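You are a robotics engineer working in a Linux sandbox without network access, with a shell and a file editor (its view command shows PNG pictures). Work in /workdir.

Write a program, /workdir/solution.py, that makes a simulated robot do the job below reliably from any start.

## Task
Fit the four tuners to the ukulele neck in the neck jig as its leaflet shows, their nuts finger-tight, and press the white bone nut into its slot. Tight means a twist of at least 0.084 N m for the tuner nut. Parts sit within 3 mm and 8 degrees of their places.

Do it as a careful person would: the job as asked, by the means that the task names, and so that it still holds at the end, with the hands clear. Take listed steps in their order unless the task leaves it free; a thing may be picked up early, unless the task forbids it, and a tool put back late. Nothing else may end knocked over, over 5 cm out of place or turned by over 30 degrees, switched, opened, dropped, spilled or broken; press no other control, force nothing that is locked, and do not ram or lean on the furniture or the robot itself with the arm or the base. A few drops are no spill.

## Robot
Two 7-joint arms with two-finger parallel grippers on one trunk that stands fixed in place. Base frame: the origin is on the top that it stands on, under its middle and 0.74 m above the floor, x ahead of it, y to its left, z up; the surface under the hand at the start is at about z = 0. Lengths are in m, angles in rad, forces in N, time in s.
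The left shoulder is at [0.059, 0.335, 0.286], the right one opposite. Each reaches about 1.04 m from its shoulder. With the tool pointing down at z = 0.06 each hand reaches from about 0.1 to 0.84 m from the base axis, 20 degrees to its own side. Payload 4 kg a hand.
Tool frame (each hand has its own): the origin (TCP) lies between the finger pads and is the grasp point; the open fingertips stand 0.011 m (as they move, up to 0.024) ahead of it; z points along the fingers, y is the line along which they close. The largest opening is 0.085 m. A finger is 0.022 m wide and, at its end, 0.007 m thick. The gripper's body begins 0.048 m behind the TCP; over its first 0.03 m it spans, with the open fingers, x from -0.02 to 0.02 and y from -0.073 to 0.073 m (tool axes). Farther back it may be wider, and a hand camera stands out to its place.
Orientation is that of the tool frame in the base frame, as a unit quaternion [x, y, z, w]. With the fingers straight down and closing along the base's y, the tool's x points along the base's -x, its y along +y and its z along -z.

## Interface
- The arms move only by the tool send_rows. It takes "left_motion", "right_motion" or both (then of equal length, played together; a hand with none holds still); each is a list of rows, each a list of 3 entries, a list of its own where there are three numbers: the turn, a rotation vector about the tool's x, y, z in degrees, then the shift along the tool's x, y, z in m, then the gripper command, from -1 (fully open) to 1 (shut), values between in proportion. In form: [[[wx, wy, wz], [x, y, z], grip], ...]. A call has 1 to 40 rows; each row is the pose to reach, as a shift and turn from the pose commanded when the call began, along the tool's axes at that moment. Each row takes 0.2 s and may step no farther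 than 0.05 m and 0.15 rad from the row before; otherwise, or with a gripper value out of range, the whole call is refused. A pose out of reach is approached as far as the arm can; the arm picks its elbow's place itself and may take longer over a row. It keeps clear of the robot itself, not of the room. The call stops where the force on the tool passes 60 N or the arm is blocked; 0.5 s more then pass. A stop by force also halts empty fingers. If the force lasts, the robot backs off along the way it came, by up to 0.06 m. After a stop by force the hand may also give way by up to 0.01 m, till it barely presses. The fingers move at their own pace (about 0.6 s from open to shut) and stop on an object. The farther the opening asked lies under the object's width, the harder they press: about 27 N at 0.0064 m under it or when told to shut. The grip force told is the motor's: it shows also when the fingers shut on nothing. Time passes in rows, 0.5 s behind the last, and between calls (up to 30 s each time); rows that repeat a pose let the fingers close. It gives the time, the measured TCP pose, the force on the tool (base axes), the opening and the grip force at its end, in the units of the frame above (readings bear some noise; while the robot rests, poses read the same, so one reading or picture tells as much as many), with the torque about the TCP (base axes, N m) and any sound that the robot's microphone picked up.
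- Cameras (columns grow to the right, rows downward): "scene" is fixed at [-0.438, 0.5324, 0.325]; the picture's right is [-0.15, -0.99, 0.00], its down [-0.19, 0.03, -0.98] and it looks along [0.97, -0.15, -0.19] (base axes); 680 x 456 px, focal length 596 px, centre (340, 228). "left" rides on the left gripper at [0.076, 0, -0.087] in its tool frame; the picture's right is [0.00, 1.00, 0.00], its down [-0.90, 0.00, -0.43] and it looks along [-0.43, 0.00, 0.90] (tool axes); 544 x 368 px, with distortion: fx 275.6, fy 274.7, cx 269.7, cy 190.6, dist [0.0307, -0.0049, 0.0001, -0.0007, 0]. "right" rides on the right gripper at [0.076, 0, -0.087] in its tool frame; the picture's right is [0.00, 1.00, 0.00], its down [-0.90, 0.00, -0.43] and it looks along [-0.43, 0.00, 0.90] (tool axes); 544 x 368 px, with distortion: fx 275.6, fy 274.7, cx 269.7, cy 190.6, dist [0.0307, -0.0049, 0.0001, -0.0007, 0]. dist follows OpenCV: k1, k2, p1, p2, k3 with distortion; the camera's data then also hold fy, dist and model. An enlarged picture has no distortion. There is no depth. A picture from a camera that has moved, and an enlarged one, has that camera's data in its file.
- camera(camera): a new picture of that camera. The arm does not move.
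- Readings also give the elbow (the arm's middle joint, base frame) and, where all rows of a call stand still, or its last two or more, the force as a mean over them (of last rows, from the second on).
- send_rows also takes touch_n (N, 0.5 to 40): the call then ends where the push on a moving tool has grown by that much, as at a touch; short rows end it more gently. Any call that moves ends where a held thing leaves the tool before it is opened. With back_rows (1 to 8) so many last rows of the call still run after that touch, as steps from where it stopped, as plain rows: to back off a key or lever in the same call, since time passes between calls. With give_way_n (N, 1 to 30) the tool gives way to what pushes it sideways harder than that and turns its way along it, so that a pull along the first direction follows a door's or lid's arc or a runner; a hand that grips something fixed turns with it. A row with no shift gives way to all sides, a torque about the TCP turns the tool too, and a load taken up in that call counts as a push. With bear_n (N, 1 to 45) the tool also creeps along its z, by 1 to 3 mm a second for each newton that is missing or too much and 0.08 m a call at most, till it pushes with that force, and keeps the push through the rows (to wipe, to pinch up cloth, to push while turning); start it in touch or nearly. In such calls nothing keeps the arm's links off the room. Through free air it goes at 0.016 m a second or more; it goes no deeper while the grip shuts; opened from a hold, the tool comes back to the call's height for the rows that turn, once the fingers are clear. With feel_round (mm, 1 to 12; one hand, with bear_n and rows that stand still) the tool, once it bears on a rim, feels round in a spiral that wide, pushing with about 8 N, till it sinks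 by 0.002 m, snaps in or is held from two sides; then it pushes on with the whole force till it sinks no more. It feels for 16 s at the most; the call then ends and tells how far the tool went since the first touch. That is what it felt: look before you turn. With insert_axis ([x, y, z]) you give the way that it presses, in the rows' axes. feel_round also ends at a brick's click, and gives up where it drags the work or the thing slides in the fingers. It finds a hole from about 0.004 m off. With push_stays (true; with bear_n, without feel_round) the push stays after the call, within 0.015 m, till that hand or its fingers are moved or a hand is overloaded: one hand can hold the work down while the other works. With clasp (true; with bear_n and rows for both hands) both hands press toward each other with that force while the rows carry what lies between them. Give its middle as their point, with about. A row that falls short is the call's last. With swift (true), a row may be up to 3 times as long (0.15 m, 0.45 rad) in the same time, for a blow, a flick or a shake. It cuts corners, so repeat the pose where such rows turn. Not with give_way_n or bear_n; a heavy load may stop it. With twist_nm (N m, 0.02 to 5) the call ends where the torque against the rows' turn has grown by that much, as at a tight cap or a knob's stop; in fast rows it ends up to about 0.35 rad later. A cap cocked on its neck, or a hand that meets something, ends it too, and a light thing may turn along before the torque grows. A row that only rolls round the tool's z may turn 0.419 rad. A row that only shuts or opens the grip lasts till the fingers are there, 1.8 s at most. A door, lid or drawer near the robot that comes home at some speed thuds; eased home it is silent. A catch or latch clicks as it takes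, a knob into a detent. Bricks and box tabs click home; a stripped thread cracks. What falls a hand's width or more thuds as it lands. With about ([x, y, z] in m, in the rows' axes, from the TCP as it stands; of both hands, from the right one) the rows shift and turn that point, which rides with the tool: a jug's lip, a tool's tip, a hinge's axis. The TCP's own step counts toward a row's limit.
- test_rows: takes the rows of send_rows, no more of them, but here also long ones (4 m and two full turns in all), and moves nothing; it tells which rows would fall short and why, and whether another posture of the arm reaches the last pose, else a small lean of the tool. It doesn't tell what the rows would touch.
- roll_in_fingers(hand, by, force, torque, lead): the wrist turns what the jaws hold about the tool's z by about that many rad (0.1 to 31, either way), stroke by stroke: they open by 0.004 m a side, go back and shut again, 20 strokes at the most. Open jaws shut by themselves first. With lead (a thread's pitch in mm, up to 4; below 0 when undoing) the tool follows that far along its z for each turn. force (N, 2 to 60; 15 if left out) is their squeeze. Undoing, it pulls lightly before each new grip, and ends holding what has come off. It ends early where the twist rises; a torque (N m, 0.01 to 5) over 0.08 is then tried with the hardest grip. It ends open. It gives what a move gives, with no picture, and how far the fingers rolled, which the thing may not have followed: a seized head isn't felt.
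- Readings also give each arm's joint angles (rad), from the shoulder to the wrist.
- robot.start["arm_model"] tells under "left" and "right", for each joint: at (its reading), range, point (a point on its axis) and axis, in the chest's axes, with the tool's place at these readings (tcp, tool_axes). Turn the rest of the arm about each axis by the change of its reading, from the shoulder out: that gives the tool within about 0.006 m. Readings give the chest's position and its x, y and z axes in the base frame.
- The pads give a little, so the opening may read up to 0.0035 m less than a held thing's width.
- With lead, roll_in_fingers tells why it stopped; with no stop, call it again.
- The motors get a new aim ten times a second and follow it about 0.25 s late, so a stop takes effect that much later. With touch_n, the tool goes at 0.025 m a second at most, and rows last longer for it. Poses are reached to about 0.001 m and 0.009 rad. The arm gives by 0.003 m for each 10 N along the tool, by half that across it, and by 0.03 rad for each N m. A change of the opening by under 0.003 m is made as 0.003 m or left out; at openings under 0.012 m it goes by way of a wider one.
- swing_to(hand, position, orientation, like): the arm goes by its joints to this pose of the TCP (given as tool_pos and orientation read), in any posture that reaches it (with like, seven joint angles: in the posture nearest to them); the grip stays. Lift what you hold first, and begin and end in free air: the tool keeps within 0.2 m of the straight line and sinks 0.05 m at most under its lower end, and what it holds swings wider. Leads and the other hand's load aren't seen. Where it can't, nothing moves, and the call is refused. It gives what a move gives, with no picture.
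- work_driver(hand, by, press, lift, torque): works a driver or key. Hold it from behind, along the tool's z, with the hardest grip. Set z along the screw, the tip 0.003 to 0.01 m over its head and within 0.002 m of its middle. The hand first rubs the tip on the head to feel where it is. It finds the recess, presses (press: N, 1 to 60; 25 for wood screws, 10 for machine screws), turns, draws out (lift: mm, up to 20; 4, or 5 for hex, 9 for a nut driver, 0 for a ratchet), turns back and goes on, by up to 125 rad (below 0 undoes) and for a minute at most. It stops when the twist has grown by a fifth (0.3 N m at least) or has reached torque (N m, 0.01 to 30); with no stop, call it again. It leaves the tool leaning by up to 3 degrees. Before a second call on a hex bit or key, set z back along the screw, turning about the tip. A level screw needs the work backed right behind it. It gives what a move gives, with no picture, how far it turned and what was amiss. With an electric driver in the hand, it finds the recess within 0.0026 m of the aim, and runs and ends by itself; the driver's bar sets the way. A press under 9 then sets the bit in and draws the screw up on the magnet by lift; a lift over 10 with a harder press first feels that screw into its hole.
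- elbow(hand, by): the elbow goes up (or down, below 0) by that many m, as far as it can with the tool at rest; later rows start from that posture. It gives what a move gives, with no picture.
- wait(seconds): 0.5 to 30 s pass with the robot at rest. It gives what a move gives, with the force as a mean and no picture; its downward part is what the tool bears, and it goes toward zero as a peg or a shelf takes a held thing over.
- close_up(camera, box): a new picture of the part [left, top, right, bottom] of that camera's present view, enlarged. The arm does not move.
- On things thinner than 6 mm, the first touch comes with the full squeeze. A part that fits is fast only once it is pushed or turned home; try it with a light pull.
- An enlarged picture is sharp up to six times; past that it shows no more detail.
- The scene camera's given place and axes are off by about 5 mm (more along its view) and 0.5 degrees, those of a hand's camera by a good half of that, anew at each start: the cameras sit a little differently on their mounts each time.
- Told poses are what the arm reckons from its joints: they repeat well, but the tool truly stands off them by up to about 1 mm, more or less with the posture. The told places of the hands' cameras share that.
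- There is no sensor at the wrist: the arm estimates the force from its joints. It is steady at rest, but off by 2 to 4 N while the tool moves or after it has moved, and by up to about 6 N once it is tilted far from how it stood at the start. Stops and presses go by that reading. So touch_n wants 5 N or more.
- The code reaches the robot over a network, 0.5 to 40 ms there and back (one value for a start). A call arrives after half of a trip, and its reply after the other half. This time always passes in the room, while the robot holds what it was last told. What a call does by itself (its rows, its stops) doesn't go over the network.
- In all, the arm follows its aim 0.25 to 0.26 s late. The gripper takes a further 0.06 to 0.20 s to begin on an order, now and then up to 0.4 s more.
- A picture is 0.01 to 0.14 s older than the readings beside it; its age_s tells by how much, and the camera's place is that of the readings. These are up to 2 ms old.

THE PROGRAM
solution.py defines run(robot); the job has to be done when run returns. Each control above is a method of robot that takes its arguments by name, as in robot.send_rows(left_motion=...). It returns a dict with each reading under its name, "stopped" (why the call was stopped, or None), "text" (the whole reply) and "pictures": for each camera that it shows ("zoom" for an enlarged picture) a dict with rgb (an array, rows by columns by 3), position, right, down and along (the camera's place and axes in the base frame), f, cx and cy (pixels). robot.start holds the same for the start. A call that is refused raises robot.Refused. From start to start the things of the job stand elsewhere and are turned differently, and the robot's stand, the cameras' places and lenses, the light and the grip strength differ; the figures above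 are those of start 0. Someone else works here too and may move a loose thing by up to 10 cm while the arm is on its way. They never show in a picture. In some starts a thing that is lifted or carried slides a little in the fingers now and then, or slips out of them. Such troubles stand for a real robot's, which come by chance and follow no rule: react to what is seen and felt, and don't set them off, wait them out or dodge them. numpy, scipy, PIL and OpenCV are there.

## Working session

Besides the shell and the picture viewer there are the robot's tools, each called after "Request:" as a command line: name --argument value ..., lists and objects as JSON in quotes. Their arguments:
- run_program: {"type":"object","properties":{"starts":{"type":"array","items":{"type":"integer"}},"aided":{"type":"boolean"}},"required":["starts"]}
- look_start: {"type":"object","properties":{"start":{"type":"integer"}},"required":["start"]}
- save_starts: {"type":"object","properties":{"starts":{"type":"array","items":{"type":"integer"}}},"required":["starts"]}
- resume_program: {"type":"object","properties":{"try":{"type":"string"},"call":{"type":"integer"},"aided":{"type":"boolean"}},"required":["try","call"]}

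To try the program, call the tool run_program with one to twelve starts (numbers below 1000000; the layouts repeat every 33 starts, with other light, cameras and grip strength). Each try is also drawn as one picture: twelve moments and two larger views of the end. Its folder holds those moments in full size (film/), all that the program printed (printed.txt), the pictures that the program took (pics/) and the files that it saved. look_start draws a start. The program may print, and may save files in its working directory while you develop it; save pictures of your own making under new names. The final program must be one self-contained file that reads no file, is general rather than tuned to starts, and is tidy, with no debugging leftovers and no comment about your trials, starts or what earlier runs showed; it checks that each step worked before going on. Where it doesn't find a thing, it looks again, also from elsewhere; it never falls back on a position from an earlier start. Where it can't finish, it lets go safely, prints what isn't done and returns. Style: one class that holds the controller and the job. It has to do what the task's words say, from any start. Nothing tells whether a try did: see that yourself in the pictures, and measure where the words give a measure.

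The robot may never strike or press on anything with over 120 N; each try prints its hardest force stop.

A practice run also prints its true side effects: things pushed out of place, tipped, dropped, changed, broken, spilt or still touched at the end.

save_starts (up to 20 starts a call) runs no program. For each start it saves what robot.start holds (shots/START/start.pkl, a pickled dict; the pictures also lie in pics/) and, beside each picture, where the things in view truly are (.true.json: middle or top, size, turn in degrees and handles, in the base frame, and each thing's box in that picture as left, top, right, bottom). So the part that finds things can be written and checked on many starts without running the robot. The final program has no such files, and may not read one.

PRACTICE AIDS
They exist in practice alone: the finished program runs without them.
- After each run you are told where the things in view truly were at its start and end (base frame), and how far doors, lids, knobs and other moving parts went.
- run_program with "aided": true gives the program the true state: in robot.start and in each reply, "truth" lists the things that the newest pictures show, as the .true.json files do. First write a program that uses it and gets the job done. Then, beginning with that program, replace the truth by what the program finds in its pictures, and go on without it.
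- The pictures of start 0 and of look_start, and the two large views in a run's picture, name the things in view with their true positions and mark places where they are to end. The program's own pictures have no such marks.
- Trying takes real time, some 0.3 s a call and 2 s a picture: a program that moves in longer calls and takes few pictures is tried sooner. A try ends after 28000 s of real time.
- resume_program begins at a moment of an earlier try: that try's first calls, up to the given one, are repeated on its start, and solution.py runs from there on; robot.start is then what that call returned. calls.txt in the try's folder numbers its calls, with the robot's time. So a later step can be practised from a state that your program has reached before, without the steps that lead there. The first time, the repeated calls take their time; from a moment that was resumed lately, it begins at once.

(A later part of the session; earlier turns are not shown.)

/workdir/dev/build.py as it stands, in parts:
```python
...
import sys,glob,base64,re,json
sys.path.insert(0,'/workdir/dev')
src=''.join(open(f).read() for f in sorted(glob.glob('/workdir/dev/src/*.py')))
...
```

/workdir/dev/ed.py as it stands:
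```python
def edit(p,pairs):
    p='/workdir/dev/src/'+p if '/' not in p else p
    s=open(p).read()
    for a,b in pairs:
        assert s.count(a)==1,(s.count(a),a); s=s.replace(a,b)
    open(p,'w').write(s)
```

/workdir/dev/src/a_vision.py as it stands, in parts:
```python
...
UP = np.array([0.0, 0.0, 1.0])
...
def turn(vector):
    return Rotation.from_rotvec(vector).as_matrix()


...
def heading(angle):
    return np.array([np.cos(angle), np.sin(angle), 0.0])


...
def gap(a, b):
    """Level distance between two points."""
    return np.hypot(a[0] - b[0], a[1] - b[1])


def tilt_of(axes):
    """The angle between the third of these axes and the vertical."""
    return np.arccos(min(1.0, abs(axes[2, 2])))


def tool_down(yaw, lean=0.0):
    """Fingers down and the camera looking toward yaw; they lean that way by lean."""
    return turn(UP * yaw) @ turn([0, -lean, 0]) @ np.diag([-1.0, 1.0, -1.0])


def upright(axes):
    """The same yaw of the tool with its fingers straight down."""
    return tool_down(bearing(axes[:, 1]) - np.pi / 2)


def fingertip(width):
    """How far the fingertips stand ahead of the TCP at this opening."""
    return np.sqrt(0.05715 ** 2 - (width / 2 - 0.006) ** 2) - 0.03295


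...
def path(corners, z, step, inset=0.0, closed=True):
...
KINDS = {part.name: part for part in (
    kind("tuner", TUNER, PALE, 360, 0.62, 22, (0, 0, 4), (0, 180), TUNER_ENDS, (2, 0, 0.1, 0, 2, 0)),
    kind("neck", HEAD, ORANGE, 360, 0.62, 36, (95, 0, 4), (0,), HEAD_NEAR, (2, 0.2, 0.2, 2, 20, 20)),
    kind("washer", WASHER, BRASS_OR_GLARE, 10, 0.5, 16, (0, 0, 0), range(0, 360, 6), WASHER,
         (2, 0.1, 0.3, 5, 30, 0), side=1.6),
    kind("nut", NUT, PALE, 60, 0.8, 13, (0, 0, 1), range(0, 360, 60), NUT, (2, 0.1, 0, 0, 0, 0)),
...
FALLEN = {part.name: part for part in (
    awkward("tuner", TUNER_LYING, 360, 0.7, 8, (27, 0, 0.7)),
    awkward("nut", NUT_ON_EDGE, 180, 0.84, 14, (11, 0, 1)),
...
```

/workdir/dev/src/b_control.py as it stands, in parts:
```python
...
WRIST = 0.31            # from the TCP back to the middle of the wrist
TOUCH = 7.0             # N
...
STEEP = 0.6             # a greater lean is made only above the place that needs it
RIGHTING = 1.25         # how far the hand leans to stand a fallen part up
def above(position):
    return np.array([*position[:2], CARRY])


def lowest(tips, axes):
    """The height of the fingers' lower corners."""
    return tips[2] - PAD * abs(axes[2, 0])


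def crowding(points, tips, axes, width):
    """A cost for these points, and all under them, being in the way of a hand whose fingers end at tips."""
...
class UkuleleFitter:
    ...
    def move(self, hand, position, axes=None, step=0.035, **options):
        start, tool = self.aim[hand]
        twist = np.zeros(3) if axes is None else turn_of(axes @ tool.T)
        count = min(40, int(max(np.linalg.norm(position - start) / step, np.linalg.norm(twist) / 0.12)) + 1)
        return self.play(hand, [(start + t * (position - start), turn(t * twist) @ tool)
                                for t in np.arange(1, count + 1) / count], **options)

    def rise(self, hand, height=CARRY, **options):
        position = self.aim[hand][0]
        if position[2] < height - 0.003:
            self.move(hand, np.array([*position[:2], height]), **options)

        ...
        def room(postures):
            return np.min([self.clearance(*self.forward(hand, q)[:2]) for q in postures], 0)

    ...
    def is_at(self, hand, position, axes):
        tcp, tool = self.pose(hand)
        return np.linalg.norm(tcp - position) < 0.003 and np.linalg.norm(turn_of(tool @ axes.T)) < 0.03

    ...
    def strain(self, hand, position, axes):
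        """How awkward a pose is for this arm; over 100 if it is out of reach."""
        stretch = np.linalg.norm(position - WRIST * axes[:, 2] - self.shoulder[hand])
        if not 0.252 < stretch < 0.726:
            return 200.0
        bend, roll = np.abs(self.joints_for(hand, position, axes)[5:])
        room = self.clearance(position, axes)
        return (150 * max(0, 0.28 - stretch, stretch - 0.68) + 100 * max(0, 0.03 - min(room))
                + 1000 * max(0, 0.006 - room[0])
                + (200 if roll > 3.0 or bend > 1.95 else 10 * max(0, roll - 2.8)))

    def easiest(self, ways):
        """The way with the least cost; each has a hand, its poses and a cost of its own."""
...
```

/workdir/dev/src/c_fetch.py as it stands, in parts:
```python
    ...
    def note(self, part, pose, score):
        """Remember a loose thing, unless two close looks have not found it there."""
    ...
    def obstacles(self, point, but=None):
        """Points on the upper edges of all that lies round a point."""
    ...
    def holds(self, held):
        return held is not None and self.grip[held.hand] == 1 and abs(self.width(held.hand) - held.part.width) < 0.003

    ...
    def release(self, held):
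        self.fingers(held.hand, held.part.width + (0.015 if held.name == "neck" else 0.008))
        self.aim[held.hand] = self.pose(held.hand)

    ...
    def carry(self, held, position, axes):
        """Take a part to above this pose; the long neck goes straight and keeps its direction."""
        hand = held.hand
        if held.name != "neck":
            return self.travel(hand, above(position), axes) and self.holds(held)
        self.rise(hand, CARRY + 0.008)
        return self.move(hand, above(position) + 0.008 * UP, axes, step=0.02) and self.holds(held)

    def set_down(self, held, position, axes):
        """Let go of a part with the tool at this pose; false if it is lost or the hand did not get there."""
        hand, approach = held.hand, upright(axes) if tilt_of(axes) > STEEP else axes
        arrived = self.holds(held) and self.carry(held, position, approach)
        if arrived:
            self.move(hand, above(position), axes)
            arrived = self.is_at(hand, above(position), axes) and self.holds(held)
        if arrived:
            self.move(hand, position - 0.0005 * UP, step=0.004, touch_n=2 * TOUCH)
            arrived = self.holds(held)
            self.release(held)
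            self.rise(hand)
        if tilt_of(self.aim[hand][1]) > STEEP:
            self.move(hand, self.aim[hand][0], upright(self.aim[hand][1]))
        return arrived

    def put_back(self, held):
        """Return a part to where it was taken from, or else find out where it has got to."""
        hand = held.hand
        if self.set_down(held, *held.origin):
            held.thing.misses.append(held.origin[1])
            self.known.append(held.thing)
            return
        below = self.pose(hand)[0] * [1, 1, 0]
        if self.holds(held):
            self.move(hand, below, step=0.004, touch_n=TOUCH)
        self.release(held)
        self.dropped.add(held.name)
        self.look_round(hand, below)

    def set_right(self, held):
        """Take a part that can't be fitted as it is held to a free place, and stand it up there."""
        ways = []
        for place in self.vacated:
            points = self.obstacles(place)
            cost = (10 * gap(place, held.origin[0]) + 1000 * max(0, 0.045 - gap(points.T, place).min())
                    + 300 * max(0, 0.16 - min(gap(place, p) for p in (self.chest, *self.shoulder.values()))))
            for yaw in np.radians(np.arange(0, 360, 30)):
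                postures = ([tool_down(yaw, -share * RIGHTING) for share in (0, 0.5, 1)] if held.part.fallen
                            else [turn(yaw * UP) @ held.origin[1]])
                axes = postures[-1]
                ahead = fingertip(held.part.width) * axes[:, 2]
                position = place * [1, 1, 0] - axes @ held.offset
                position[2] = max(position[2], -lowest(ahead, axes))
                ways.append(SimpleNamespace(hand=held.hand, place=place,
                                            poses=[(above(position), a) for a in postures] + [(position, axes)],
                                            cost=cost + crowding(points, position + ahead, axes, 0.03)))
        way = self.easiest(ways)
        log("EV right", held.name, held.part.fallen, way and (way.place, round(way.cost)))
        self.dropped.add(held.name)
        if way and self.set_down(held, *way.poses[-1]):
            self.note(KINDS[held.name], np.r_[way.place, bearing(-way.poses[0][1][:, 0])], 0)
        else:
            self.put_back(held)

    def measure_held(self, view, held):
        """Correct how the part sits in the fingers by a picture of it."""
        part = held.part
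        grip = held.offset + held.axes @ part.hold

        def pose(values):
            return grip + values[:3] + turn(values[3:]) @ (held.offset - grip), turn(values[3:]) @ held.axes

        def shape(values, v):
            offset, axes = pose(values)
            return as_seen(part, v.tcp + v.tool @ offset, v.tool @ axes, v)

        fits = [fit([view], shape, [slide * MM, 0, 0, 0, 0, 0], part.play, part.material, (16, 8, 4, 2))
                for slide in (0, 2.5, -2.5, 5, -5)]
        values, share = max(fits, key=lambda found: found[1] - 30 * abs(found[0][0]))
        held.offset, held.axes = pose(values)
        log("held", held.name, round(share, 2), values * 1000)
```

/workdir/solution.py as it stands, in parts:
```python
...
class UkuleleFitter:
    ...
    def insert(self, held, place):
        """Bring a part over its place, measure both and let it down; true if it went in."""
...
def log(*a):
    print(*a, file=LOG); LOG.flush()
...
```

```bash
cd /workdir/runs; f(){ sed -n "/^#$2 /,/^#$3 /p" $1/log.txt | cut -c1-$4; }; f 027_start53 186 191 200; echo; f 027_start53 263 265 260; echo;  f 027_start53 204 208 200; echo; f 027_start35 221 225 200; grep -A1 "EV right" 027_start53/log.txt | grep EV
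```

```text
#186 t333.0 send_ l n5  p[0.5608, 0.3459, 0.0929] F[-0.2, -2.3, 0.8] T w0.0359 f26 q[-0.06, 0.69, -0.05, 1.61, 0.04, 0.84, -1.44] 
grasped True
EV right bone nut True (array([ 0.5542,  0.362 , -0.    ]), 22)
#187 t336.7 swing l n0  p[0.5386, 0.3526, 0.0919] F[0.6, -1.2, 1.3] T w0.0359 f27 q[-0.05, 0.65, -0.0, 1.7, 0.0, 0.8, -0.48] 
#188 t339.4 send_ l n11  p[0.5387, 0.3532, 0.0922] F[-1.6, 2.1, 0.5] T w0.0359 f27 q[1.21, 1.42, 0.96, 2.46, -0.47, -0.73, -1.18] 
#189 t342.2 send_ l n19 {'touch_n': 14.0} p[0.5387, 0.3534, 0.0575] F[-2.5, 0.4, 2.3] T[-0.24, 0.2, 0.06] w0.0359 f27 q[1.18, 1.47, 0.89, 2.42, -0.5, -0.75, -1.21] stopped in row 12 (left hand): the f
#190 t343.2 send_ l n1  p[0.5386, 0.3537, 0.0579] F[-2.7, 0.7, 2.6] T w0.0441 f0 q[1.19, 1.48, 0.89, 2.42, -0.5, -0.75, -1.21] 
#191 t343.9 send_ l n1  p[0.5379, 0.3542, 0.0921] F[-2.1, 1.4, 2.2] T w0.0441 f0 q[1.18, 1.37, 0.95, 2.47, -0.44, -0.74, -1.16] 

#263 t529.2 send_ l n11  p[0.5393, 0.3448, 0.0924] F[-1.9, -0.6, 1.7] T w0.0359 f26 q[-1.36, 1.53, -1.03, 2.35, 0.42, -0.51, 1.33] 
#264 t532.7 send_ l n19 {'touch_n': 14.0} p[0.5396, 0.3445, 0.0317] F[-1.6, -1.7, 3.5] T[0.25, 0.67, 0.42] w0.0116 f3 q[-1.38, 1.69, -0.95, 2.27, 0.55, -0.48, 1.37] stopped in row 16 (left hand): the held thing left the tool; the commanded pose is now the meas
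#265 t533.8 send_ l n1  p[0.5396, 0.3448, 0.0315] F[-1.5, -1.5, 3.6] T w0.0441 f0 q[-1.38, 1.69, -0.95, 2.27, 0.55, -0.48, 1.37] 

#204 t386.4 send_ l n11  p[0.5426, 0.3432, 0.092] F[-0.5, 2.0, 4.2] T w0.0359 f26 q[-1.35, 1.53, -1.03, 2.35, 0.44, -0.51, 1.31] 
#205 t390.7 send_ l n19 {'touch_n': 14.0} p[0.5431, 0.3427, 0.0218] F[-0.3, -1.3, 12.8] T[0.6, 1.38, 0.33] w0.0359 f27 q[-1.36, 1.7, -0.94, 2.26, 0.52, -0.49, 1.39] 
#206 t392.6 send_ l n1  p[0.543, 0.3428, 0.0217] F[-1.1, 0.3, 3.0] T w0.0441 f0 q[-1.36, 1.7, -0.94, 2.26, 0.52, -0.49, 1.39] 
#207 t393.7 send_ l n3  p[0.5413, 0.3434, 0.0886] F[-2.3, 1.2, 3.8] T w0.0441 f0 q[-1.35, 1.54, -1.03, 2.34, 0.44, -0.5, 1.31] 
#208 t396.4 send_ l n11  p[0.5426, 0.3429, 0.0906] F[0.3, -2.0, 2.8] T w0.0441 f0 q[0.01, 0.65, 0.06, 1.69, -0.04, 0.79, 0.59] 

#221 t454.1 swing l n0  p[0.3629, -0.2108, 0.0918] F[-1.3, -0.4, 1.9] T w0.0361 f26 q[1.06, 0.93, -0.0, 1.09, 0.0, 1.12, -1.06] 
#222 t457.7 send_ l n11  p[0.3623, -0.2108, 0.0925] F[-1.7, 0.8, 1.4] T w0.0361 f26 q[1.78, 1.17, 0.39, 1.48, 1.15, 1.02, -2.5] 
#223 t462.0 send_ l n19 {'touch_n': 14.0} p[0.3631, -0.2105, 0.0225] F[-2.7, 1.4, 8.0] T[0.26, 0.79, -0.05] w0.0361 f26 q[1.76, 1.31, 0.38, 1.42, 1.14, 0.99, -2.58] 
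#224 t463.9 send_ l n1  p[0.3631, -0.2105, 0.0225] F[-1.7, -0.2, 1.3] T w0.0441 f0 q[1.76, 1.31, 0.38, 1.42, 1.14, 0.99, -2.58] 
#225 t464.8 send_ l n2  p[0.3611, -0.2101, 0.0879] F[-1.2, -0.9, 0.8] T w0.0441 f0 q[1.76, 1.17, 0.36, 1.48, 1.17, 1.03, -2.52] 
EV right tuner True (array([ 0.4439,  0.2863, -0.    ]), 0)
EV right bone nut True (array([ 0.5542,  0.362 , -0.    ]), 22)
EV right bone nut True (array([ 0.5587,  0.3342, -0.    ]), 22)
EV right bone nut False (array([ 0.5555,  0.335 , -0.    ]), 20)
EV right bone nut True (array([ 0.5555,  0.335 , -0.    ]), 19)
EV right bone nut True (array([ 0.5176,  0.3572, -0.    ]), 18)
EV right bone nut True (array([ 0.5067,  0.3646, -0.    ]), 10)
```

```bash
cd /workdir/dev; cat > /tmp/e3.py <<'EOF'
import sys; sys.path.insert(0,'/workdir/dev')
from ed import edit
p='/workdir/dev/src/c_fetch.py'; s=open(p).read()
a=s.index('    def set_down('); b=s.index('    def put_back(')
s=s[:a]+'''    def set_down(self, held, position, axes):
        """Let go of a part with the tool at this pose; false if it is lost or the hand did not get there."""
        hand, steep = held.hand, tilt_of(axes) > STEEP
        if not (self.holds(held) and self.carry(held, position, upright(axes) if steep else axes)):
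            return False
        self.move(hand, above(position), axes)
        if self.is_at(hand, above(position), axes):
            self.move(hand, position - 0.0005 * UP, step=0.004, touch_n=2 * TOUCH)
        arrived = self.holds(held) and self.pose(hand)[0][2] < position[2] + 0.004
        if arrived:
            self.release(held)
        self.rise(hand)
        if steep:
            self.move(hand, self.aim[hand][0], upright(axes))
        return arrived

'''+s[b:]
a=s.index('    def set_right('); b=s.index('    def measure_held(')
s=s[:a]+'''    def stands(self, held):
        """The ways to set a part down at or near a place that was cleared, stood up if it has fallen."""
        for cleared, shift in itertools.product(self.vacated, [0 * UP] + [heading(a) for a in range(6)]):
            place = cleared * [1, 1, 0] + 0.025 * shift
            points = self.obstacles(place)
            cost = (10 * gap(place, held.origin[0]) + shift @ shift + 1000 * max(0, 0.045 - gap(points.T, place).min())
                    + 100 * max(0, 0.2 - min(gap(place, p) for p in (self.chest, *self.shoulder.values()))))
            for yaw in np.radians(np.arange(0, 360, 30)):
                postures = ([tool_down(yaw, -share * RIGHTING) for share in (0, 0.5, 1)] if held.part.fallen
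                            else [turn(yaw * UP) @ held.origin[1]])
                axes = postures[-1]
                ahead, position = fingertip(held.part.width) * axes[:, 2], place - axes @ held.offset
                position[2] = max(position[2], -lowest(ahead, axes))
                yield SimpleNamespace(hand=held.hand, place=place, yaw=yaw, wrist=position - WRIST * axes[:, 2],
                                      poses=[(above(position), a) for a in postures] + [(position, axes)],
                                      cost=cost + 3 * crowding(points, position + ahead, axes, 0.04))

    def set_right(self, held):
        """Set a part that can't be fitted as it is held down in a free place, to take it anew."""
        self.dropped.add(held.name)
        ways = list(self.stands(held))
        for _ in range(4):
            way = self.easiest(ways)
            log("EV right", held.name, held.part.fallen, way and (way.place, round(way.cost)))
            if way is None or not self.holds(held):
                break
            if self.set_down(held, *way.poses[-1]):
                self.note(KINDS[held.name], np.r_[way.place, way.yaw], 0)
                return
            ways = [other for other in ways if gap(other.wrist, way.wrist) > 0.1]
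        self.put_back(held)

'''+s[b:]
open(p,'w').write(s)
edit('a_vision.py',[('TUNER_LYING, 360, 0.7, 8, (27, 0, 0.7)','TUNER_LYING, 360, 0.7, 8, (31, 0, 0.7)')])
edit('b_control.py',[('''                + 1000 * max(0, 0.006 - room[0])
''','''                + 1000 * max(0, 0.006 - room[0]) + 20 * max(0, bend - 1.65)
''')])
EOF
python3 /tmp/e3.py; cat full.py quick.py an.py; python3 build.py dev full.py; python3 -m py_compile ../solution.py
```

```text
def run(robot):
    d = make(robot)
    if STATE:
        def work():
            for name, place in d.steps()[len(d.fitted):]: d.install(name, place)
        d.work = work
    try: d.run()
    except Exception: log(traceback.format_exc()); raise
def run(robot):
    d = make(robot)
    def screw_down(held, place):
        if tilt_of(d.aim[held.hand][1]) > 0.03: return UkuleleFitter.screw_down(d, held, place)
        d.release(held); return True
    Dev.screw_down = lambda s, held, place: screw_down(held, place)
    def travel(s, hand, position, axes):
        if s.now['time'] > LIMIT and not getattr(s, 'late', 0):
            s.late = 1; raise RuntimeError('dev time limit')
        return UkuleleFitter.travel(s, hand, position, axes)
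    Dev.travel = travel
    if STATE:
        def work():
            for name, place in d.steps()[len(d.fitted):]: d.install(name, place)
        d.work = work
    try: d.run()
    except Exception: log(traceback.format_exc()); raise
LIMIT = 900
"""compact anomalies of runs"""
import sys,re
for d in sys.argv[1:]:
    out=[];last=0;t=0
    for l in open(d+'/log.txt'):
        m=re.match(r'#(\d+)(?: t([\d.]+))?',l)
        if m: last=int(m.group(1)); t=m.group(2) or t
        if l.startswith('== state'): out.append('|'+l.split()[2]+(l.split()[4][0].upper() if 'before' in l and 'neck' in l else l.split()[4][0] if 'before' in l else 'end'))
        elif 'REFUSED' in l: out.append('ref')
        elif 'left the tool' in l and not re.search(r'w0.01[123]\d f0',l): out.append('LOST#%d'%last)
        elif l.startswith('PUT BACK'): out.append('BACK#%d'%last)
        elif l.startswith('grasped False'): out.append('miss')
        elif l.startswith('pinpoint') and 'False' in l: out.append('gone')
        elif l.startswith('felt'): out.append('felt')
        elif l.startswith('known'): out.append('L')
        elif l.startswith('Traceback'): out.append('CRASH')
        elif l.startswith('EV '): out.append('<'+l[3:].strip()+'>')
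        elif m and 'F[' in l:
            F=[float(x) for x in re.search(r'F\[([^]]*)\]',l).group(1).split(',')]
            if max(map(abs,F))>26 and 'bear_n' not in l or 'blocked' in l or 'passed 60' in l: out.append('FORCE#%d'%last)
    s=[];
    for o in out:
        if s and s[-1][0]==o: s[-1][1]+=1
        else: s.append([o,1])
    print(d.split('/')[-1],'t',t,' '.join(o+('x%d'%n if n>1 else '') for o,n in s)[:int(900)])
```

Request:
run_program --starts '[36,41,44,46,50,51,52,54,59,60,62,63]'

```text
start 36: the program ran to its end; ended at 1259 s after 327 calls; force stops 0; side effects: none; picture: runs/028_start36/film.png
truly, at the start (base frame, m): ukulele neck middle [0.734, 0.398, 0.011], turned -134.0 degrees; ukulele tuner middle [0.59, 0.139, 0.021], turned -126.0 degrees; brass tuner washer middle [0.538, 0.256, 0.015], turned -136.0 degrees; ukulele tuner middle [0.341, 0.151, 0.021], turned -122.0 degrees; brass tuner washer middle [0.513, 0.225, 0.015], turned -138.0 degrees; ukulele tuner middle [0.469, 0.279, 0.021], turned -90.0 degrees; brass tuner washer middle [0.481, 0.198, 0.015], turned -135.0 degrees; ukulele tuner middle [0.583, 0.224, 0.021], turned 165.0 degrees; brass tuner washer middle [0.448, 0.175, 0.015], turned -132.0 degrees; tuner nut middle [0.427, 0.558, 0.003], turned 13.0 degrees; tuner nut middle [0.438, 0.475, 0.003], turned -98.0 degrees; tuner nut middle [0.297, 0.343, 0.003], turned 72.0 degrees; tuner nut middle [0.395, 0.085, 0.003], turned -61.0 degrees; white bone nut middle [0.479, 0.118, 0.005], turned 13.0 degrees; maple spacer middle [0.291, 0.062, 0.016], turned -135.0 degrees; cream slug coil middle [0.307, -0.011, 0.006], turned -135.0 degrees
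truly, at the end (base frame, m): ukulele neck middle [0.659, 0.49, 0.034], turned -134.0 degrees; ukulele tuner middle [0.568, 0.443, 0.033], turned 43.0 degrees; brass tuner washer middle [0.576, 0.434, 0.037], turned -122.0 degrees; ukulele tuner middle [0.534, 0.409, 0.033], turned 43.0 degrees; brass tuner washer middle [0.604, 0.406, 0.037], turned -103.0 degrees; ukulele tuner middle [0.612, 0.397, 0.033], turned -137.0 degrees; brass tuner washer middle [0.542, 0.4, 0.037], turned -127.0 degrees; ukulele tuner middle [0.578, 0.363, 0.033], turned -137.0 degrees; brass tuner washer middle [0.57, 0.372, 0.037], turned -98.0 degrees; tuner nut middle [0.57, 0.372, 0.041], turned 9.0 degrees; tuner nut middle [0.542, 0.4, 0.041], turned 17.0 degrees; tuner nut middle [0.576, 0.434, 0.041], turned 77.0 degrees; tuner nut middle [0.604, 0.406, 0.041], turned 77.0 degrees; white bone nut middle [0.624, 0.455, 0.045], turned 45.0 degrees; pickup leaflet middle [0.374, -0.233, 0.133], turned -135.0 degrees
The tuners and the bone nut are fitted.

start 41: the program ran to its end; ended at 1302 s after 336 calls; force stops 0; side effects: none; picture: runs/028_start41/film.png
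truly, at the start (base frame, m): ukulele neck middle [0.828, 0.493, 0.011], turned -128.0 degrees; ukulele tuner middle [0.471, 0.411, 0.021], turned -109.0 degrees; brass tuner washer middle [0.576, 0.288, 0.015], turned -132.0 degrees; ukulele tuner middle [0.59, 0.097, 0.021], turned -52.0 degrees; brass tuner washer middle [0.541, 0.265, 0.015], turned -140.0 degrees; ukulele tuner middle [0.414, 0.241, 0.021], turned -139.0 degrees; brass tuner washer middle [0.518, 0.234, 0.015], turned -134.0 degrees; ukulele tuner middle [0.426, 0.518, 0.021], turned -169.0 degrees; brass tuner washer middle [0.488, 0.205, 0.015], turned -135.0 degrees; tuner nut middle [0.466, 0.276, 0.003], turned -46.0 degrees; tuner nut middle [0.681, 0.297, 0.003], turned 34.0 degrees; tuner nut middle [0.587, 0.225, 0.003], turned -113.0 degrees; tuner nut middle [0.409, 0.373, 0.003], turned 105.0 degrees; white bone nut middle [0.498, 0.136, 0.005], turned -98.0 degrees; maple spacer middle [0.327, 0.098, 0.016], turned -135.0 degrees; cream slug coil middle [0.343, 0.025, 0.006], turned -135.0 degrees
truly, at the end (base frame, m): ukulele neck middle [0.694, 0.526, 0.034], turned -135.0 degrees; ukulele tuner middle [0.569, 0.444, 0.033], turned 43.0 degrees; ukulele tuner middle [0.603, 0.478, 0.033], turned 44.0 degrees; brass tuner washer middle [0.577, 0.436, 0.037], turned -112.0 degrees; ukulele tuner middle [0.647, 0.432, 0.033], turned -137.0 degrees; brass tuner washer middle [0.611, 0.469, 0.037], turned -132.0 degrees; ukulele tuner middle [0.614, 0.398, 0.033], turned -137.0 degrees; brass tuner washer middle [0.639, 0.441, 0.037], turned -89.0 degrees; tuner nut middle [0.605, 0.407, 0.041], turned 14.0 degrees; tuner nut middle [0.611, 0.469, 0.041], turned -99.0 degrees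; tuner nut middle [0.639, 0.441, 0.041], turned 137.0 degrees; tuner nut middle [0.577, 0.436, 0.041], turned -161.0 degrees; white bone nut middle [0.659, 0.491, 0.045], turned -135.0 degrees; pickup leaflet middle [0.409, -0.197, 0.133], turned -135.0 degrees
The tuners and the bone nut are fitted.

start 44: the program ran to its end; ended at 1318 s after 340 calls; force stops 0; side effects: none; picture: runs/028_start44/film.png
truly, at the start (base frame, m): ukulele neck middle [0.453, 0.292, 0.011], turned -88.0 degrees; ukulele tuner middle [0.187, -0.183, 0.021], turned -107.0 degrees; brass tuner washer middle [0.406, -0.042, 0.015], turned -89.0 degrees; ukulele tuner middle [0.124, -0.208, 0.021], turned 148.0 degrees; brass tuner washer middle [0.4, -0.08, 0.015], turned -90.0 degrees; ukulele tuner middle [0.314, -0.134, 0.021], turned -134.0 degrees; brass tuner washer middle [0.4, -0.12, 0.015], turned -90.0 degrees; ukulele tuner middle [0.47, -0.012, 0.021], turned 105.0 degrees; brass tuner washer middle [0.4, -0.16, 0.015], turned -90.0 degrees; tuner nut middle [0.269, -0.198, 0.003], turned 130.0 degrees; tuner nut middle [0.38, -0.227, 0.003], turned 6.0 degrees; tuner nut middle [0.181, 0.056, 0.003], turned 74.0 degrees; tuner nut middle [0.482, 0.061, 0.003], turned 134.0 degrees; white bone nut middle [0.191, 0.209, 0.005], turned -22.0 degrees; tuner leaflet middle [0.618, 0.052, 0.133], turned -92.0 degrees; maple spacer middle [0.362, -0.35, 0.016], turned -90.0 degrees
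truly, at the end (base frame, m): ukulele neck middle [0.319, 0.212, 0.034], turned -89.0 degrees; ukulele tuner middle [0.352, 0.114, 0.033], turned -92.0 degrees; brass tuner washer middle [0.34, 0.066, 0.037], turned -55.0 degrees; ukulele tuner middle [0.352, 0.066, 0.033], turned -91.0 degrees; brass tuner washer middle [0.3, 0.067, 0.037], turned -55.0 degrees; ukulele tuner middle [0.288, 0.067, 0.033], turned 88.0 degrees; brass tuner washer middle [0.34, 0.115, 0.037], turned -30.0 degrees; ukulele tuner middle [0.288, 0.115, 0.033], turned 88.0 degrees; brass tuner washer middle [0.3, 0.114, 0.037], turned -94.0 degrees; tuner nut middle [0.34, 0.114, 0.041], turned -90.0 degrees; tuner nut middle [0.3, 0.066, 0.041], turned 81.0 degrees; tuner nut middle [0.34, 0.066, 0.041], turned 23.0 degrees; tuner nut middle [0.3, 0.114, 0.041], turned -96.0 degrees; white bone nut middle [0.319, 0.163, 0.045], turned -89.0 degrees
The tuners and the bone nut are fitted.

start 46: the program ran to its end; ended at 1284 s after 335 calls; force stops 0; side effects: none; picture: runs/028_start46/film.png
truly, at the start (base frame, m): ukulele neck middle [0.737, 0.394, 0.011], turned -136.0 degrees; ukulele tuner middle [0.57, 0.556, 0.021], turned 18.0 degrees; brass tuner washer middle [0.539, 0.251, 0.015], turned -133.0 degrees; ukulele tuner middle [0.345, 0.181, 0.021], turned 32.0 degrees; brass tuner washer middle [0.509, 0.226, 0.015], turned -135.0 degrees; ukulele tuner middle [0.443, 0.095, 0.021], turned -47.0 degrees; brass tuner washer middle [0.481, 0.198, 0.015], turned -135.0 degrees; ukulele tuner middle [0.289, 0.484, 0.021], turned 53.0 degrees; brass tuner washer middle [0.453, 0.17, 0.015], turned -135.0 degrees; tuner nut middle [0.462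, 0.266, 0.003], turned 98.0 degrees; tuner nut middle [0.643, 0.585, 0.003], turned 66.0 degrees; tuner nut middle [0.531, 0.29, 0.003], turned 158.0 degrees; tuner nut middle [0.328, 0.351, 0.003], turned -123.0 degrees; white bone nut middle [0.505, 0.322, 0.005], turned -17.0 degrees; maple spacer middle [0.291, 0.062, 0.016], turned -135.0 degrees; bar magnet middle [0.262, 0.092, 0.016], turned -135.0 degrees
truly, at the end (base frame, m): ukulele neck middle [0.658, 0.49, 0.034], turned -135.0 degrees; ukulele tuner middle [0.579, 0.363, 0.033], turned -136.0 degrees; brass tuner washer middle [0.57, 0.372, 0.037], turned -115.0 degrees; ukulele tuner middle [0.534, 0.409, 0.033], turned 43.0 degrees; brass tuner washer middle [0.542, 0.4, 0.037], turned -101.0 degrees; ukulele tuner middle [0.568, 0.443, 0.033], turned 42.0 degrees; brass tuner washer middle [0.604, 0.406, 0.037], turned -130.0 degrees; ukulele tuner middle [0.612, 0.397, 0.033], turned -137.0 degrees; brass tuner washer middle [0.576, 0.434, 0.037], turned -127.0 degrees; tuner nut middle [0.542, 0.4, 0.041], turned -163.0 degrees; tuner nut middle [0.57, 0.372, 0.041], turned 131.0 degrees; tuner nut middle [0.576, 0.434, 0.041], turned -161.0 degrees; tuner nut middle [0.604, 0.406, 0.041], turned -42.0 degrees; white bone nut middle [0.623, 0.455, 0.045], turned -135.0 degrees; pickup leaflet middle [0.374, -0.233, 0.133], turned -135.0 degrees
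The tuners and the bone nut are fitted.

start 50: the program ran to its end; ended at 638 s after 395 calls; force stops 0; side effects: none; picture: runs/028_start50/film.png
truly, at the start (base frame, m): ukulele neck middle [0.44, 0.198, 0.011], turned -87.0 degrees; ukulele tuner middle [0.465, -0.136, 0.021], turned 85.0 degrees; brass tuner washer middle [0.408, -0.041, 0.015], turned -84.0 degrees; ukulele tuner middle [0.214, -0.267, 0.021], turned -71.0 degrees; brass tuner washer middle [0.4, -0.079, 0.015], turned -89.0 degrees; brass tuner washer middle [0.403, -0.119, 0.015], turned -85.0 degrees; ukulele tuner middle [0.058, -0.121, 0.021], turned 64.0 degrees; brass tuner washer middle [0.407, -0.16, 0.015], turned -85.0 degrees; tuner nut middle [0.463, -0.095, 0.003], turned -177.0 degrees; tuner nut middle [0.303, -0.124, 0.003], turned 74.0 degrees; tuner nut middle [0.498, -0.07, 0.003], turned -78.0 degrees; white bone nut middle [0.333, -0.05, 0.005], turned -35.0 degrees; tuner leaflet middle [0.629, 0.11, 0.133], turned -90.0 degrees; maple spacer middle [0.362, -0.35, 0.016], turned -90.0 degrees; cream slug coil middle [0.425, -0.39, 0.006], turned -90.0 degrees; bar magnet middle [0.32, -0.35, 0.016], turned -90.0 degrees
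truly, at the end (base frame, m): ukulele neck middle [0.44, 0.198, 0.011], turned -87.0 degrees; ukulele tuner middle [0.352, 0.114, 0.033], turned -90.0 degrees; brass tuner washer middle [0.408, -0.041, 0.015], turned -84.0 degrees; ukulele tuner middle [0.352, 0.066, 0.033], turned -90.0 degrees; brass tuner washer middle [0.4, -0.079, 0.015], turned -89.0 degrees; ukulele tuner middle [0.23, -0.089, 0.021], turned -163.0 degrees; brass tuner washer middle [0.403, -0.119, 0.015], turned -85.0 degrees; brass tuner washer middle [0.407, -0.16, 0.015], turned -85.0 degrees; tuner nut middle [0.463, -0.095, 0.003], turned -177.0 degrees; tuner nut middle [0.303, -0.124, 0.003], turned 74.0 degrees; tuner nut middle [0.213, 0.007, 0.003], turned 50.0 degrees; tuner nut middle [0.498, -0.07, 0.003], turned -78.0 degrees; white bone nut middle [0.333, -0.05, 0.005], turned -35.0 degrees
Stopped: no tuner could be picked up.
Not done: tuner, neck, washer, washer, washer, washer, nut, nut, nut, nut, bone nut.

start 51: the program ran to its end; ended at 1407 s after 359 calls; force stops 0; side effects: none; picture: runs/028_start51/film.png
truly, at the start (base frame, m): ukulele neck middle [0.435, 0.196, 0.011], turned -89.0 degrees; ukulele tuner middle [0.286, -0.284, 0.021], turned -76.0 degrees; brass tuner washer middle [0.4, -0.04, 0.015], turned -90.0 degrees; ukulele tuner middle [0.576, -0.191, 0.021], turned 130.0 degrees; brass tuner washer middle [0.4, -0.08, 0.015], turned -90.0 degrees; ukulele tuner middle [0.053, -0.13, 0.021], turned 13.0 degrees; brass tuner washer middle [0.394, -0.119, 0.015], turned -96.0 degrees; ukulele tuner middle [0.433, -0.218, 0.021], turned -133.0 degrees; brass tuner washer middle [0.4, -0.16, 0.015], turned -90.0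 degrees; tuner nut middle [0.341, -0.117, 0.003], turned -123.0 degrees; tuner nut middle [0.291, -0.18, 0.003], turned 96.0 degrees; tuner nut middle [0.477, -0.057, 0.003], turned 96.0 degrees; tuner nut middle [0.219, 0.095, 0.003], turned 103.0 degrees; white bone nut middle [0.258, -0.028, 0.005], turned -154.0 degrees; tuner leaflet middle [0.609, 0.192, 0.133], turned -88.0 degrees; maple spacer middle [0.362, -0.35, 0.016], turned -90.0 degrees
truly, at the end (base frame, m): ukulele neck middle [0.319, 0.212, 0.034], turned -89.0 degrees; ukulele tuner middle [0.352, 0.066, 0.033], turned -92.0 degrees; brass tuner washer middle [0.3, 0.066, 0.037], turned -69.0 degrees; ukulele tuner middle [0.288, 0.115, 0.033], turned 87.0 degrees; brass tuner washer middle [0.34, 0.114, 0.037], turned -56.0 degrees; ukulele tuner middle [0.352, 0.114, 0.033], turned -92.0 degrees; brass tuner washer middle [0.3, 0.114, 0.037], turned -49.0 degrees; ukulele tuner middle [0.288, 0.067, 0.033], turned 88.0 degrees; brass tuner washer middle [0.34, 0.066, 0.037], turned -84.0 degrees; tuner nut middle [0.3, 0.066, 0.041], turned 7.0 degrees; tuner nut middle [0.34, 0.114, 0.041], turned -113.0 degrees; tuner nut middle [0.3, 0.114, 0.041], turned -52.0 degrees; tuner nut middle [0.34, 0.066, 0.041], turned 60.0 degrees; white bone nut middle [0.32, 0.163, 0.045], turned -89.0 degrees; tuner leaflet middle [0.609, 0.192, 0.133], turned -88.0 degrees
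The tuners and the bone nut are fitted.

start 52: the program ran to its end; ended at 1019 s after 598 calls; force stops 0; side effects: none; picture: runs/028_start52/film.png
truly, at the start (base frame, m): ukulele neck middle [0.413, 0.244, 0.011], turned -90.0 degrees; ukulele tuner middle [0.018, -0.256, 0.021], turned 108.0 degrees; brass tuner washer middle [0.35, -0.09, 0.015], turned -90.0 degrees; ukulele tuner middle [0.095, -0.169, 0.021], turned 26.0 degrees; brass tuner washer middle [0.362, -0.133, 0.012], turned -103.0 degrees; ukulele tuner middle [0.129, -0.021, 0.021], turned 155.0 degrees; brass tuner washer middle [0.35, -0.17, 0.015], turned -90.0 degrees; ukulele tuner middle [0.356, -0.291, 0.021], turned 61.0 degrees; brass tuner washer middle [0.35, -0.21, 0.015], turned -90.0 degrees; tuner nut middle [0.364, -0.041, 0.003], turned 135.0 degrees; tuner nut middle [0.41, -0.223, 0.003], turned -67.0 degrees; tuner leaflet middle [0.571, 0.032, 0.133], turned -89.0 degrees; maple spacer middle [0.312, -0.4, 0.016], turned -90.0 degrees; bar magnet middle [0.27, -0.4, 0.016], turned -90.0 degrees; cream slug coil middle [0.375, -0.44, 0.006], turned -90.0 degrees; maple spacer middle [0.228, -0.4, 0.016], turned -90.0 degrees
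truly, at the end (base frame, m): ukulele neck middle [0.27, 0.163, 0.034], turned -90.0 degrees; ukulele tuner middle [0.238, 0.065, 0.033], turned 88.0 degrees; brass tuner washer middle [0.29, 0.017, 0.037], turned -64.0 degrees; ukulele tuner middle [0.238, 0.016, 0.033], turned 90.0 degrees; brass tuner washer middle [0.362, -0.133, 0.012], turned -103.0 degrees; ukulele tuner middle [0.302, 0.017, 0.033], turned -90.0 degrees; brass tuner washer middle [0.25, 0.015, 0.037], turned -29.0 degrees; ukulele tuner middle [0.302, 0.064, 0.033], turned -90.0 degrees; brass tuner washer middle [0.313, 0.034, 0.015], turned -51.0 degrees; tuner nut middle [0.364, -0.041, 0.003], turned 135.0 degrees; tuner nut middle [0.41, -0.223, 0.003], turned -67.0 degrees; white bone nut middle [0.174, -0.231, 0.005], turned 89.0 degrees
Stopped: no washer could be picked up.
Not done: washer, washer, nut, nut, nut, nut, bone nut.

start 54: the program ran to its end; ended at 1492 s after 441 calls; force stops 0; side effects: none; picture: runs/028_start54/film.png
truly, at the start (base frame, m): ukulele neck middle [0.441, 0.122, 0.011], turned -89.0 degrees; ukulele tuner middle [0.285, -0.329, 0.021], turned -172.0 degrees; brass tuner washer middle [0.399, -0.128, 0.007], turned -85.0 degrees; ukulele tuner middle [0.258, -0.159, 0.021], turned 135.0 degrees; brass tuner washer middle [0.394, -0.18, 0.015], turned -92.0 degrees; ukulele tuner middle [0.328, -0.241, 0.021], turned -145.0 degrees; brass tuner washer middle [0.4, -0.22, 0.015], turned -90.0 degrees; brass tuner washer middle [0.396, -0.259, 0.015], turned -76.0 degrees; tuner nut middle [0.509, 0.028, 0.003], turned -118.0 degrees; tuner nut middle [0.341, -0.296, 0.003], turned -48.0 degrees; tuner nut middle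 [0.58, -0.244, 0.003], turned -78.0 degrees; tuner nut middle [0.175, -0.185, 0.003], turned 11.0 degrees; white bone nut middle [0.481, -0.293, 0.005], turned -66.0 degrees; tuner leaflet middle [0.629, 0.01, 0.133], turned -90.0 degrees; maple spacer middle [0.362, -0.45, 0.016], turned -90.0 degrees; cream slug coil middle [0.425, -0.49, 0.006], turned -90.0 degrees
truly, at the end (base frame, m): ukulele neck middle [0.319, 0.112, 0.034], turned -90.0 degrees; ukulele tuner middle [0.352, 0.014, 0.033], turned -93.0 degrees; brass tuner washer middle [0.3, 0.014, 0.037], turned -72.0 degrees; ukulele tuner middle [0.352, -0.034, 0.033], turned -92.0 degrees; brass tuner washer middle [0.3, -0.033, 0.037], turned -58.0 degrees; ukulele tuner middle [0.288, -0.034, 0.033], turned 88.0 degrees; brass tuner washer middle [0.339, -0.034, 0.037], turned -128.0 degrees; ukulele tuner middle [0.288, 0.015, 0.033], turned 87.0 degrees; brass tuner washer middle [0.341, 0.014, 0.037], turned -25.0 degrees; tuner nut middle [0.34, 0.014, 0.041], turned -42.0 degrees; tuner nut middle [0.3, -0.034, 0.041], turned -52.0 degrees; tuner nut middle [0.3, 0.014, 0.041], turned -179.0 degrees; tuner nut middle [0.34, -0.034, 0.041], turned -105.0 degrees; white bone nut middle [0.319, 0.063, 0.045], turned -90.0 degrees; pickup base plate middle [0.341, -0.613, 0.024], turned -90.0 degrees
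The tuners and the bone nut are fitted.

start 59: the program ran to its end; ended at 1333 s after 345 calls; force stops 0; side effects: none; picture: runs/028_start59/film.png
truly, at the start (base frame, m): ukulele neck middle [0.444, 0.18, 0.011], turned -86.0 degrees; ukulele tuner middle [0.14, -0.167, 0.021], turned -24.0 degrees; brass tuner washer middle [0.4, -0.14, 0.015], turned -90.0 degrees; ukulele tuner middle [0.199, -0.239, 0.021], turned -99.0 degrees; brass tuner washer middle [0.402, -0.18, 0.015], turned -85.0 degrees; ukulele tuner middle [0.233, -0.36, 0.021], turned -167.0 degrees; brass tuner washer middle [0.4, -0.22, 0.015], turned -90.0 degrees; ukulele tuner middle [0.276, -0.221, 0.021], turned 2.0 degrees; brass tuner washer middle [0.402, -0.259, 0.015], turned -79.0 degrees; tuner nut middle [0.494, -0.259, 0.003], turned 3.0 degrees; tuner nut middle [0.24, 0.048, 0.003], turned -10.0 degrees; tuner nut middle [0.176, -0.048, 0.003], turned 106.0 degrees; tuner nut middle [0.312, -0.2, 0.003], turned -29.0 degrees; white bone nut middle [0.296, -0.129, 0.005], turned 178.0 degrees; tuner leaflet middle [0.622, 0.016, 0.133], turned -88.0 degrees; pickup leaflet middle [0.629, -0.6, 0.133], turned -90.0 degrees
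truly, at the end (base frame, m): ukulele neck middle [0.318, 0.112, 0.034], turned -89.0 degrees; ukulele tuner middle [0.352, -0.034, 0.033], turned -92.0 degrees; brass tuner washer middle [0.34, -0.033, 0.037], turned -59.0 degrees; ukulele tuner middle [0.288, -0.033, 0.033], turned 88.0 degrees; brass tuner washer middle [0.3, -0.034, 0.037], turned -95.0 degrees; ukulele tuner middle [0.288, 0.015, 0.033], turned 88.0 degrees; brass tuner washer middle [0.34, 0.014, 0.037], turned -26.0 degrees; ukulele tuner middle [0.352, 0.014, 0.033], turned -92.0 degrees; brass tuner washer middle [0.3, 0.014, 0.037], turned -23.0 degrees; tuner nut middle [0.34, 0.014, 0.041], turned -118.0 degrees; tuner nut middle [0.3, 0.014, 0.041], turned -175.0 degrees; tuner nut middle [0.34, -0.034, 0.041], turned 133.0 degrees; tuner nut middle [0.3, -0.034, 0.041], turned 73.0 degrees; white bone nut middle [0.319, 0.063, 0.045], turned 90.0 degrees; pickup base plate middle [0.341, -0.613, 0.024], turned -90.0 degrees
The tuners and the bone nut are fitted.

start 60: the program ran to its end; ended at 1380 s after 359 calls; force stops 0; side effects: none; picture: runs/028_start60/film.png
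truly, at the start (base frame, m): ukulele neck middle [0.45, 0.197, 0.011], turned -90.0 degrees; ukulele tuner middle [0.477, -0.227, 0.021], turned 133.0 degrees; brass tuner washer middle [0.4, -0.04, 0.015], turned -90.0 degrees; ukulele tuner middle [0.269, -0.17, 0.021], turned -20.0 degrees; brass tuner washer middle [0.389, -0.077, 0.012], turned -100.0 degrees; ukulele tuner middle [0.537, -0.127, 0.021], turned 82.0 degrees; brass tuner washer middle [0.4, -0.12, 0.015], turned -90.0 degrees; ukulele tuner middle [0.189, -0.051, 0.021], turned -24.0 degrees; brass tuner washer middle [0.411, -0.169, 0.011], turned -90.0 degrees; tuner nut middle [0.199, 0.116, 0.003], turned -54.0 degrees; tuner nut middle [0.292, -0.1, 0.003], turned 39.0 degrees; tuner nut middle [0.515, -0.177, 0.003], turned 90.0 degrees; tuner nut middle [0.455, -0.139, 0.003], turned -9.0 degrees; white bone nut middle [0.482, -0.078, 0.005], turned 10.0 degrees; tuner leaflet middle [0.615, 0.128, 0.133], turned -86.0 degrees; maple spacer middle [0.362, -0.35, 0.016], turned -90.0 degrees
truly, at the end (base frame, m): ukulele neck middle [0.319, 0.212, 0.034], turned -89.0 degrees; ukulele tuner middle [0.352, 0.114, 0.033], turned -92.0 degrees; brass tuner washer middle [0.341, 0.066, 0.037], turned -69.0 degrees; ukulele tuner middle [0.352, 0.066, 0.033], turned -92.0 degrees; brass tuner washer middle [0.34, 0.114, 0.037], turned -56.0 degrees; ukulele tuner middle [0.288, 0.115, 0.033], turned 87.0 degrees; brass tuner washer middle [0.301, 0.066, 0.037], turned -67.0 degrees; ukulele tuner middle [0.288, 0.067, 0.033], turned 88.0 degrees; brass tuner washer middle [0.3, 0.114, 0.037], turned -68.0 degrees; tuner nut middle [0.34, 0.066, 0.041], turned 62.0 degrees; tuner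 nut middle [0.3, 0.066, 0.041], turned 123.0 degrees; tuner nut middle [0.3, 0.114, 0.041], turned -51.0 degrees; tuner nut middle [0.34, 0.114, 0.041], turned -114.0 degrees; white bone nut middle [0.32, 0.163, 0.045], turned 91.0 degrees
The tuners and the bone nut are fitted.

start 62: the program ran to its end; ended at 653 s after 317 calls; force stops 0; side effects: none; picture: runs/028_start62/film.png
truly, at the start (base frame, m): ukulele neck middle [0.396, 0.196, 0.011], turned -85.0 degrees; ukulele tuner middle [0.027, -0.235, 0.021], turned 78.0 degrees; brass tuner washer middle [0.35, -0.09, 0.015], turned -90.0 degrees; ukulele tuner middle [0.296, -0.252, 0.021], turned -171.0 degrees; brass tuner washer middle [0.34, -0.128, 0.013], turned -98.0 degrees; ukulele tuner middle [0.415, -0.067, 0.021], turned 18.0 degrees; brass tuner washer middle [0.35, -0.17, 0.015], turned -90.0 degrees; brass tuner washer middle [0.345, -0.219, 0.011], turned -94.0 degrees; tuner nut middle [0.418, -0.148, 0.003], turned -73.0 degrees; tuner nut middle [0.25, -0.097, 0.003], turned 52.0 degrees; tuner nut middle [0.431, -0.182, 0.003], turned -174.0 degrees; tuner nut middle [0.2, -0.241, 0.003], turned 22.0 degrees; tuner leaflet middle [0.579, 0.051, 0.133], turned -90.0 degrees; maple spacer middle [0.312, -0.4, 0.016], turned -90.0 degrees; cream slug coil middle [0.375, -0.44, 0.006], turned -90.0 degrees; pickup leaflet middle [0.579, -0.55, 0.133], turned -90.0 degrees
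truly, at the end (base frame, m): ukulele neck middle [0.271, 0.163, 0.034], turned -91.0 degrees; ukulele tuner middle [0.302, 0.016, 0.033], turned -90.0 degrees; ukulele tuner middle [0.302, 0.065, 0.033], turned -88.0 degrees; brass tuner washer middle [0.29, 0.016, 0.037], turned -58.0 degrees; brass tuner washer middle [0.29, 0.065, 0.037], turned 58.0 degrees; tuner nut middle [0.418, -0.148, 0.003], turned -73.0 degrees; tuner nut middle [0.25, -0.097, 0.003], turned 52.0 degrees; tuner nut middle [0.431, -0.182, 0.003], turned -174.0 degrees; tuner nut middle [0.2, -0.241, 0.003], turned 22.0 degrees
Stopped: no washer was found.
Not done: washer, nut, nut, nut, nut, bone nut.

start 63: the program ran to its end; ended at 1378 s after 343 calls; force stops 0; side effects: none; picture: runs/028_start63/film.png
truly, at the start (base frame, m): ukulele neck middle [0.44, 0.295, 0.011], turned -89.0 degrees; ukulele tuner middle [0.171, -0.078, 0.021], turned 70.0 degrees; brass tuner washer middle [0.403, -0.04, 0.015], turned -91.0 degrees; ukulele tuner middle [0.193, 0.032, 0.021], turned 120.0 degrees; brass tuner washer middle [0.403, -0.08, 0.015], turned -98.0 degrees; ukulele tuner middle [0.337, -0.03, 0.021], turned 26.0 degrees; brass tuner washer middle [0.4, -0.12, 0.015], turned -90.0 degrees; ukulele tuner middle [0.161, 0.206, 0.021], turned 60.0 degrees; brass tuner washer middle [0.389, -0.172, 0.007], turned -98.0 degrees; tuner nut middle [0.277, -0.217, 0.003], turned -23.0 degrees; tuner nut middle [0.246, -0.116, 0.003], turned -54.0 degrees; tuner nut middle [0.481, -0.146, 0.003], turned 84.0 degrees; tuner nut middle [0.474, -0.244, 0.003], turned -66.0 degrees; white bone nut middle [0.514, -0.207, 0.005], turned -163.0 degrees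; maple spacer middle [0.362, -0.35, 0.016], turned -90.0 degrees; cream slug coil middle [0.425, -0.39, 0.006], turned -90.0 degrees
truly, at the end (base frame, m): ukulele neck middle [0.319, 0.211, 0.034], turned -89.0 degrees; ukulele tuner middle [0.288, 0.067, 0.033], turned 88.0 degrees; brass tuner washer middle [0.3, 0.066, 0.037], turned -99.0 degrees; ukulele tuner middle [0.352, 0.066, 0.033], turned -91.0 degrees; brass tuner washer middle [0.34, 0.114, 0.037], turned -94.0 degrees; ukulele tuner middle [0.352, 0.114, 0.033], turned -92.0 degrees; brass tuner washer middle [0.34, 0.066, 0.037], turned -95.0 degrees; ukulele tuner middle [0.288, 0.115, 0.033], turned 88.0 degrees; brass tuner washer middle [0.3, 0.114, 0.037], turned -55.0 degrees; tuner nut middle [0.34, 0.114, 0.041], turned 90.0 degrees; tuner nut middle [0.34, 0.066, 0.041], turned 61.0 degrees; tuner nut middle [0.3, 0.066, 0.041], turned -55.0 degrees; tuner nut middle [0.3, 0.114, 0.041], turned -170.0 degrees; white bone nut middle [0.32, 0.162, 0.045], turned -89.0 degrees
The tuners and the bone nut are fitted.
```

```bash
cd /workdir; python3 dev/an.py runs/028_start*; cp solution.py /tmp/sol_028_dev.py
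```

```text
028_start36 t 1258.9 Lx3 |30t felt |47t |62t |77t |92N |112w |134w |155w |177w |198n |225n |251n |277n |305b |324end
028_start41 t 1302.4 Lx3 |30t |45t |60t |75t felt |91N |112w |141w |163w |185w |207n |233n |259n |285n |311b |333end
028_start44 t 1317.6 Lx3 |32t |47t felt |66t felt |82t felt |98N |118w |147w |168w |189w |210n |236n |262n |288n |314b felt |335end
028_start46 t 1284.0 Lx3 |30t felt |46t |61t |76t felt |92N |113w |142w |163w |184w |205n L |234n |260n |286n |312b |332end
028_start50 t 637.7 Lx3 |32t |47t felt |63t LOST#70 miss |86t LOST#93 miss gone LOST#106 miss gone LOST#119 miss <right tuner False (array([ 0.2252, -0.0779,  0.    ]), 0)> <right tuner False (array([ 0.2257, -0.079 ,  0.    ]), 0)> <right tuner False (array([ 0.2256, -0.0801,  0.    ]), 0)> <right tuner False (array([ 0.2254, -0.0807,  0.    ]), 0)> <right tuner False (array([ 0.225 , -0.0803,  0.    ]), 0)> <right tuner False (array([ 0.2252, -0.0811,  0.    ]), 0)> <right tuner False (array([ 0.2254, -0.0808,  0.    ]), 0)> <right tuner False (array([ 0.2257, -0.081 ,  0.    ]), 0)> <right tuner False (array([ 0.226 , -0.0818,  0.    ]), 0)> <right tuner False (array([ 0.2258, -0.0829,  0.    ]), 0)> <right tuner False (array([ 0.2255, -0.0833,  0.    ]), 0)> <right tuner False (array([ 0.2252, -0.0841,  0.    ]), 0)> <right tuner False (array([ 0.2254, -0.0837,  0.    ]), 0)> <right tuner False (array([
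028_start51 t 1407.4 Lx3 |32t felt |48t |64t felt |83t felt |100N |120w Lx5 |164w |186w |208w |229n |256n |282n |308n |334b felt |354end
028_start52 t 1018.8 Lx3 |34t felt |50t felt |66t LOST#74 miss gone <right tuner True (array([ 0.3951, -0.3045,  0.    ]), 0)> <right tuner True (array([ 0.4108, -0.2769,  0.    ]), 0)> felt |136t <right tuner False (array([ 0.3951, -0.3045,  0.    ]), 4)> feltx2 BACK#185 felt |213N |233w |262w |283w LOST#297 BACK#297 missx2 |594end
028_start54 t 1492.0 Lx3 |32t |47t felt |63t felt |79t felt |95N |115w miss |157w |178w |199w miss gone Lx6 missx3 |310n |336n |364n |390n |417b |438end
028_start59 t 1332.9 Lx3 |32t |47t felt |63t |78t gone |98N |118w |147w |168w |189w |210n |236n |262n |291n miss |323b |342end
028_start60 t 1379.8 Lx3 |32t |47t |62t |82t miss felt |104N |125w |154w |176w |204w |231n |257n |283n |309n |337b |356end
028_start62 t 652.6 ref Lx3 |37t |53t |71t |89t <right tuner False (array([ 0.2699, -0.2373,  0.    ]), 3)> felt |124N |144w |166w |187w |217w LOST#249 BACK#249 Lx21 |315end
028_start63 t 1377.8 Lx3 |32t felt |48t felt |64t |80t felt |97N |118w |140w |161w |182w |210n |236n |262n |289n |318b felt |338end
```

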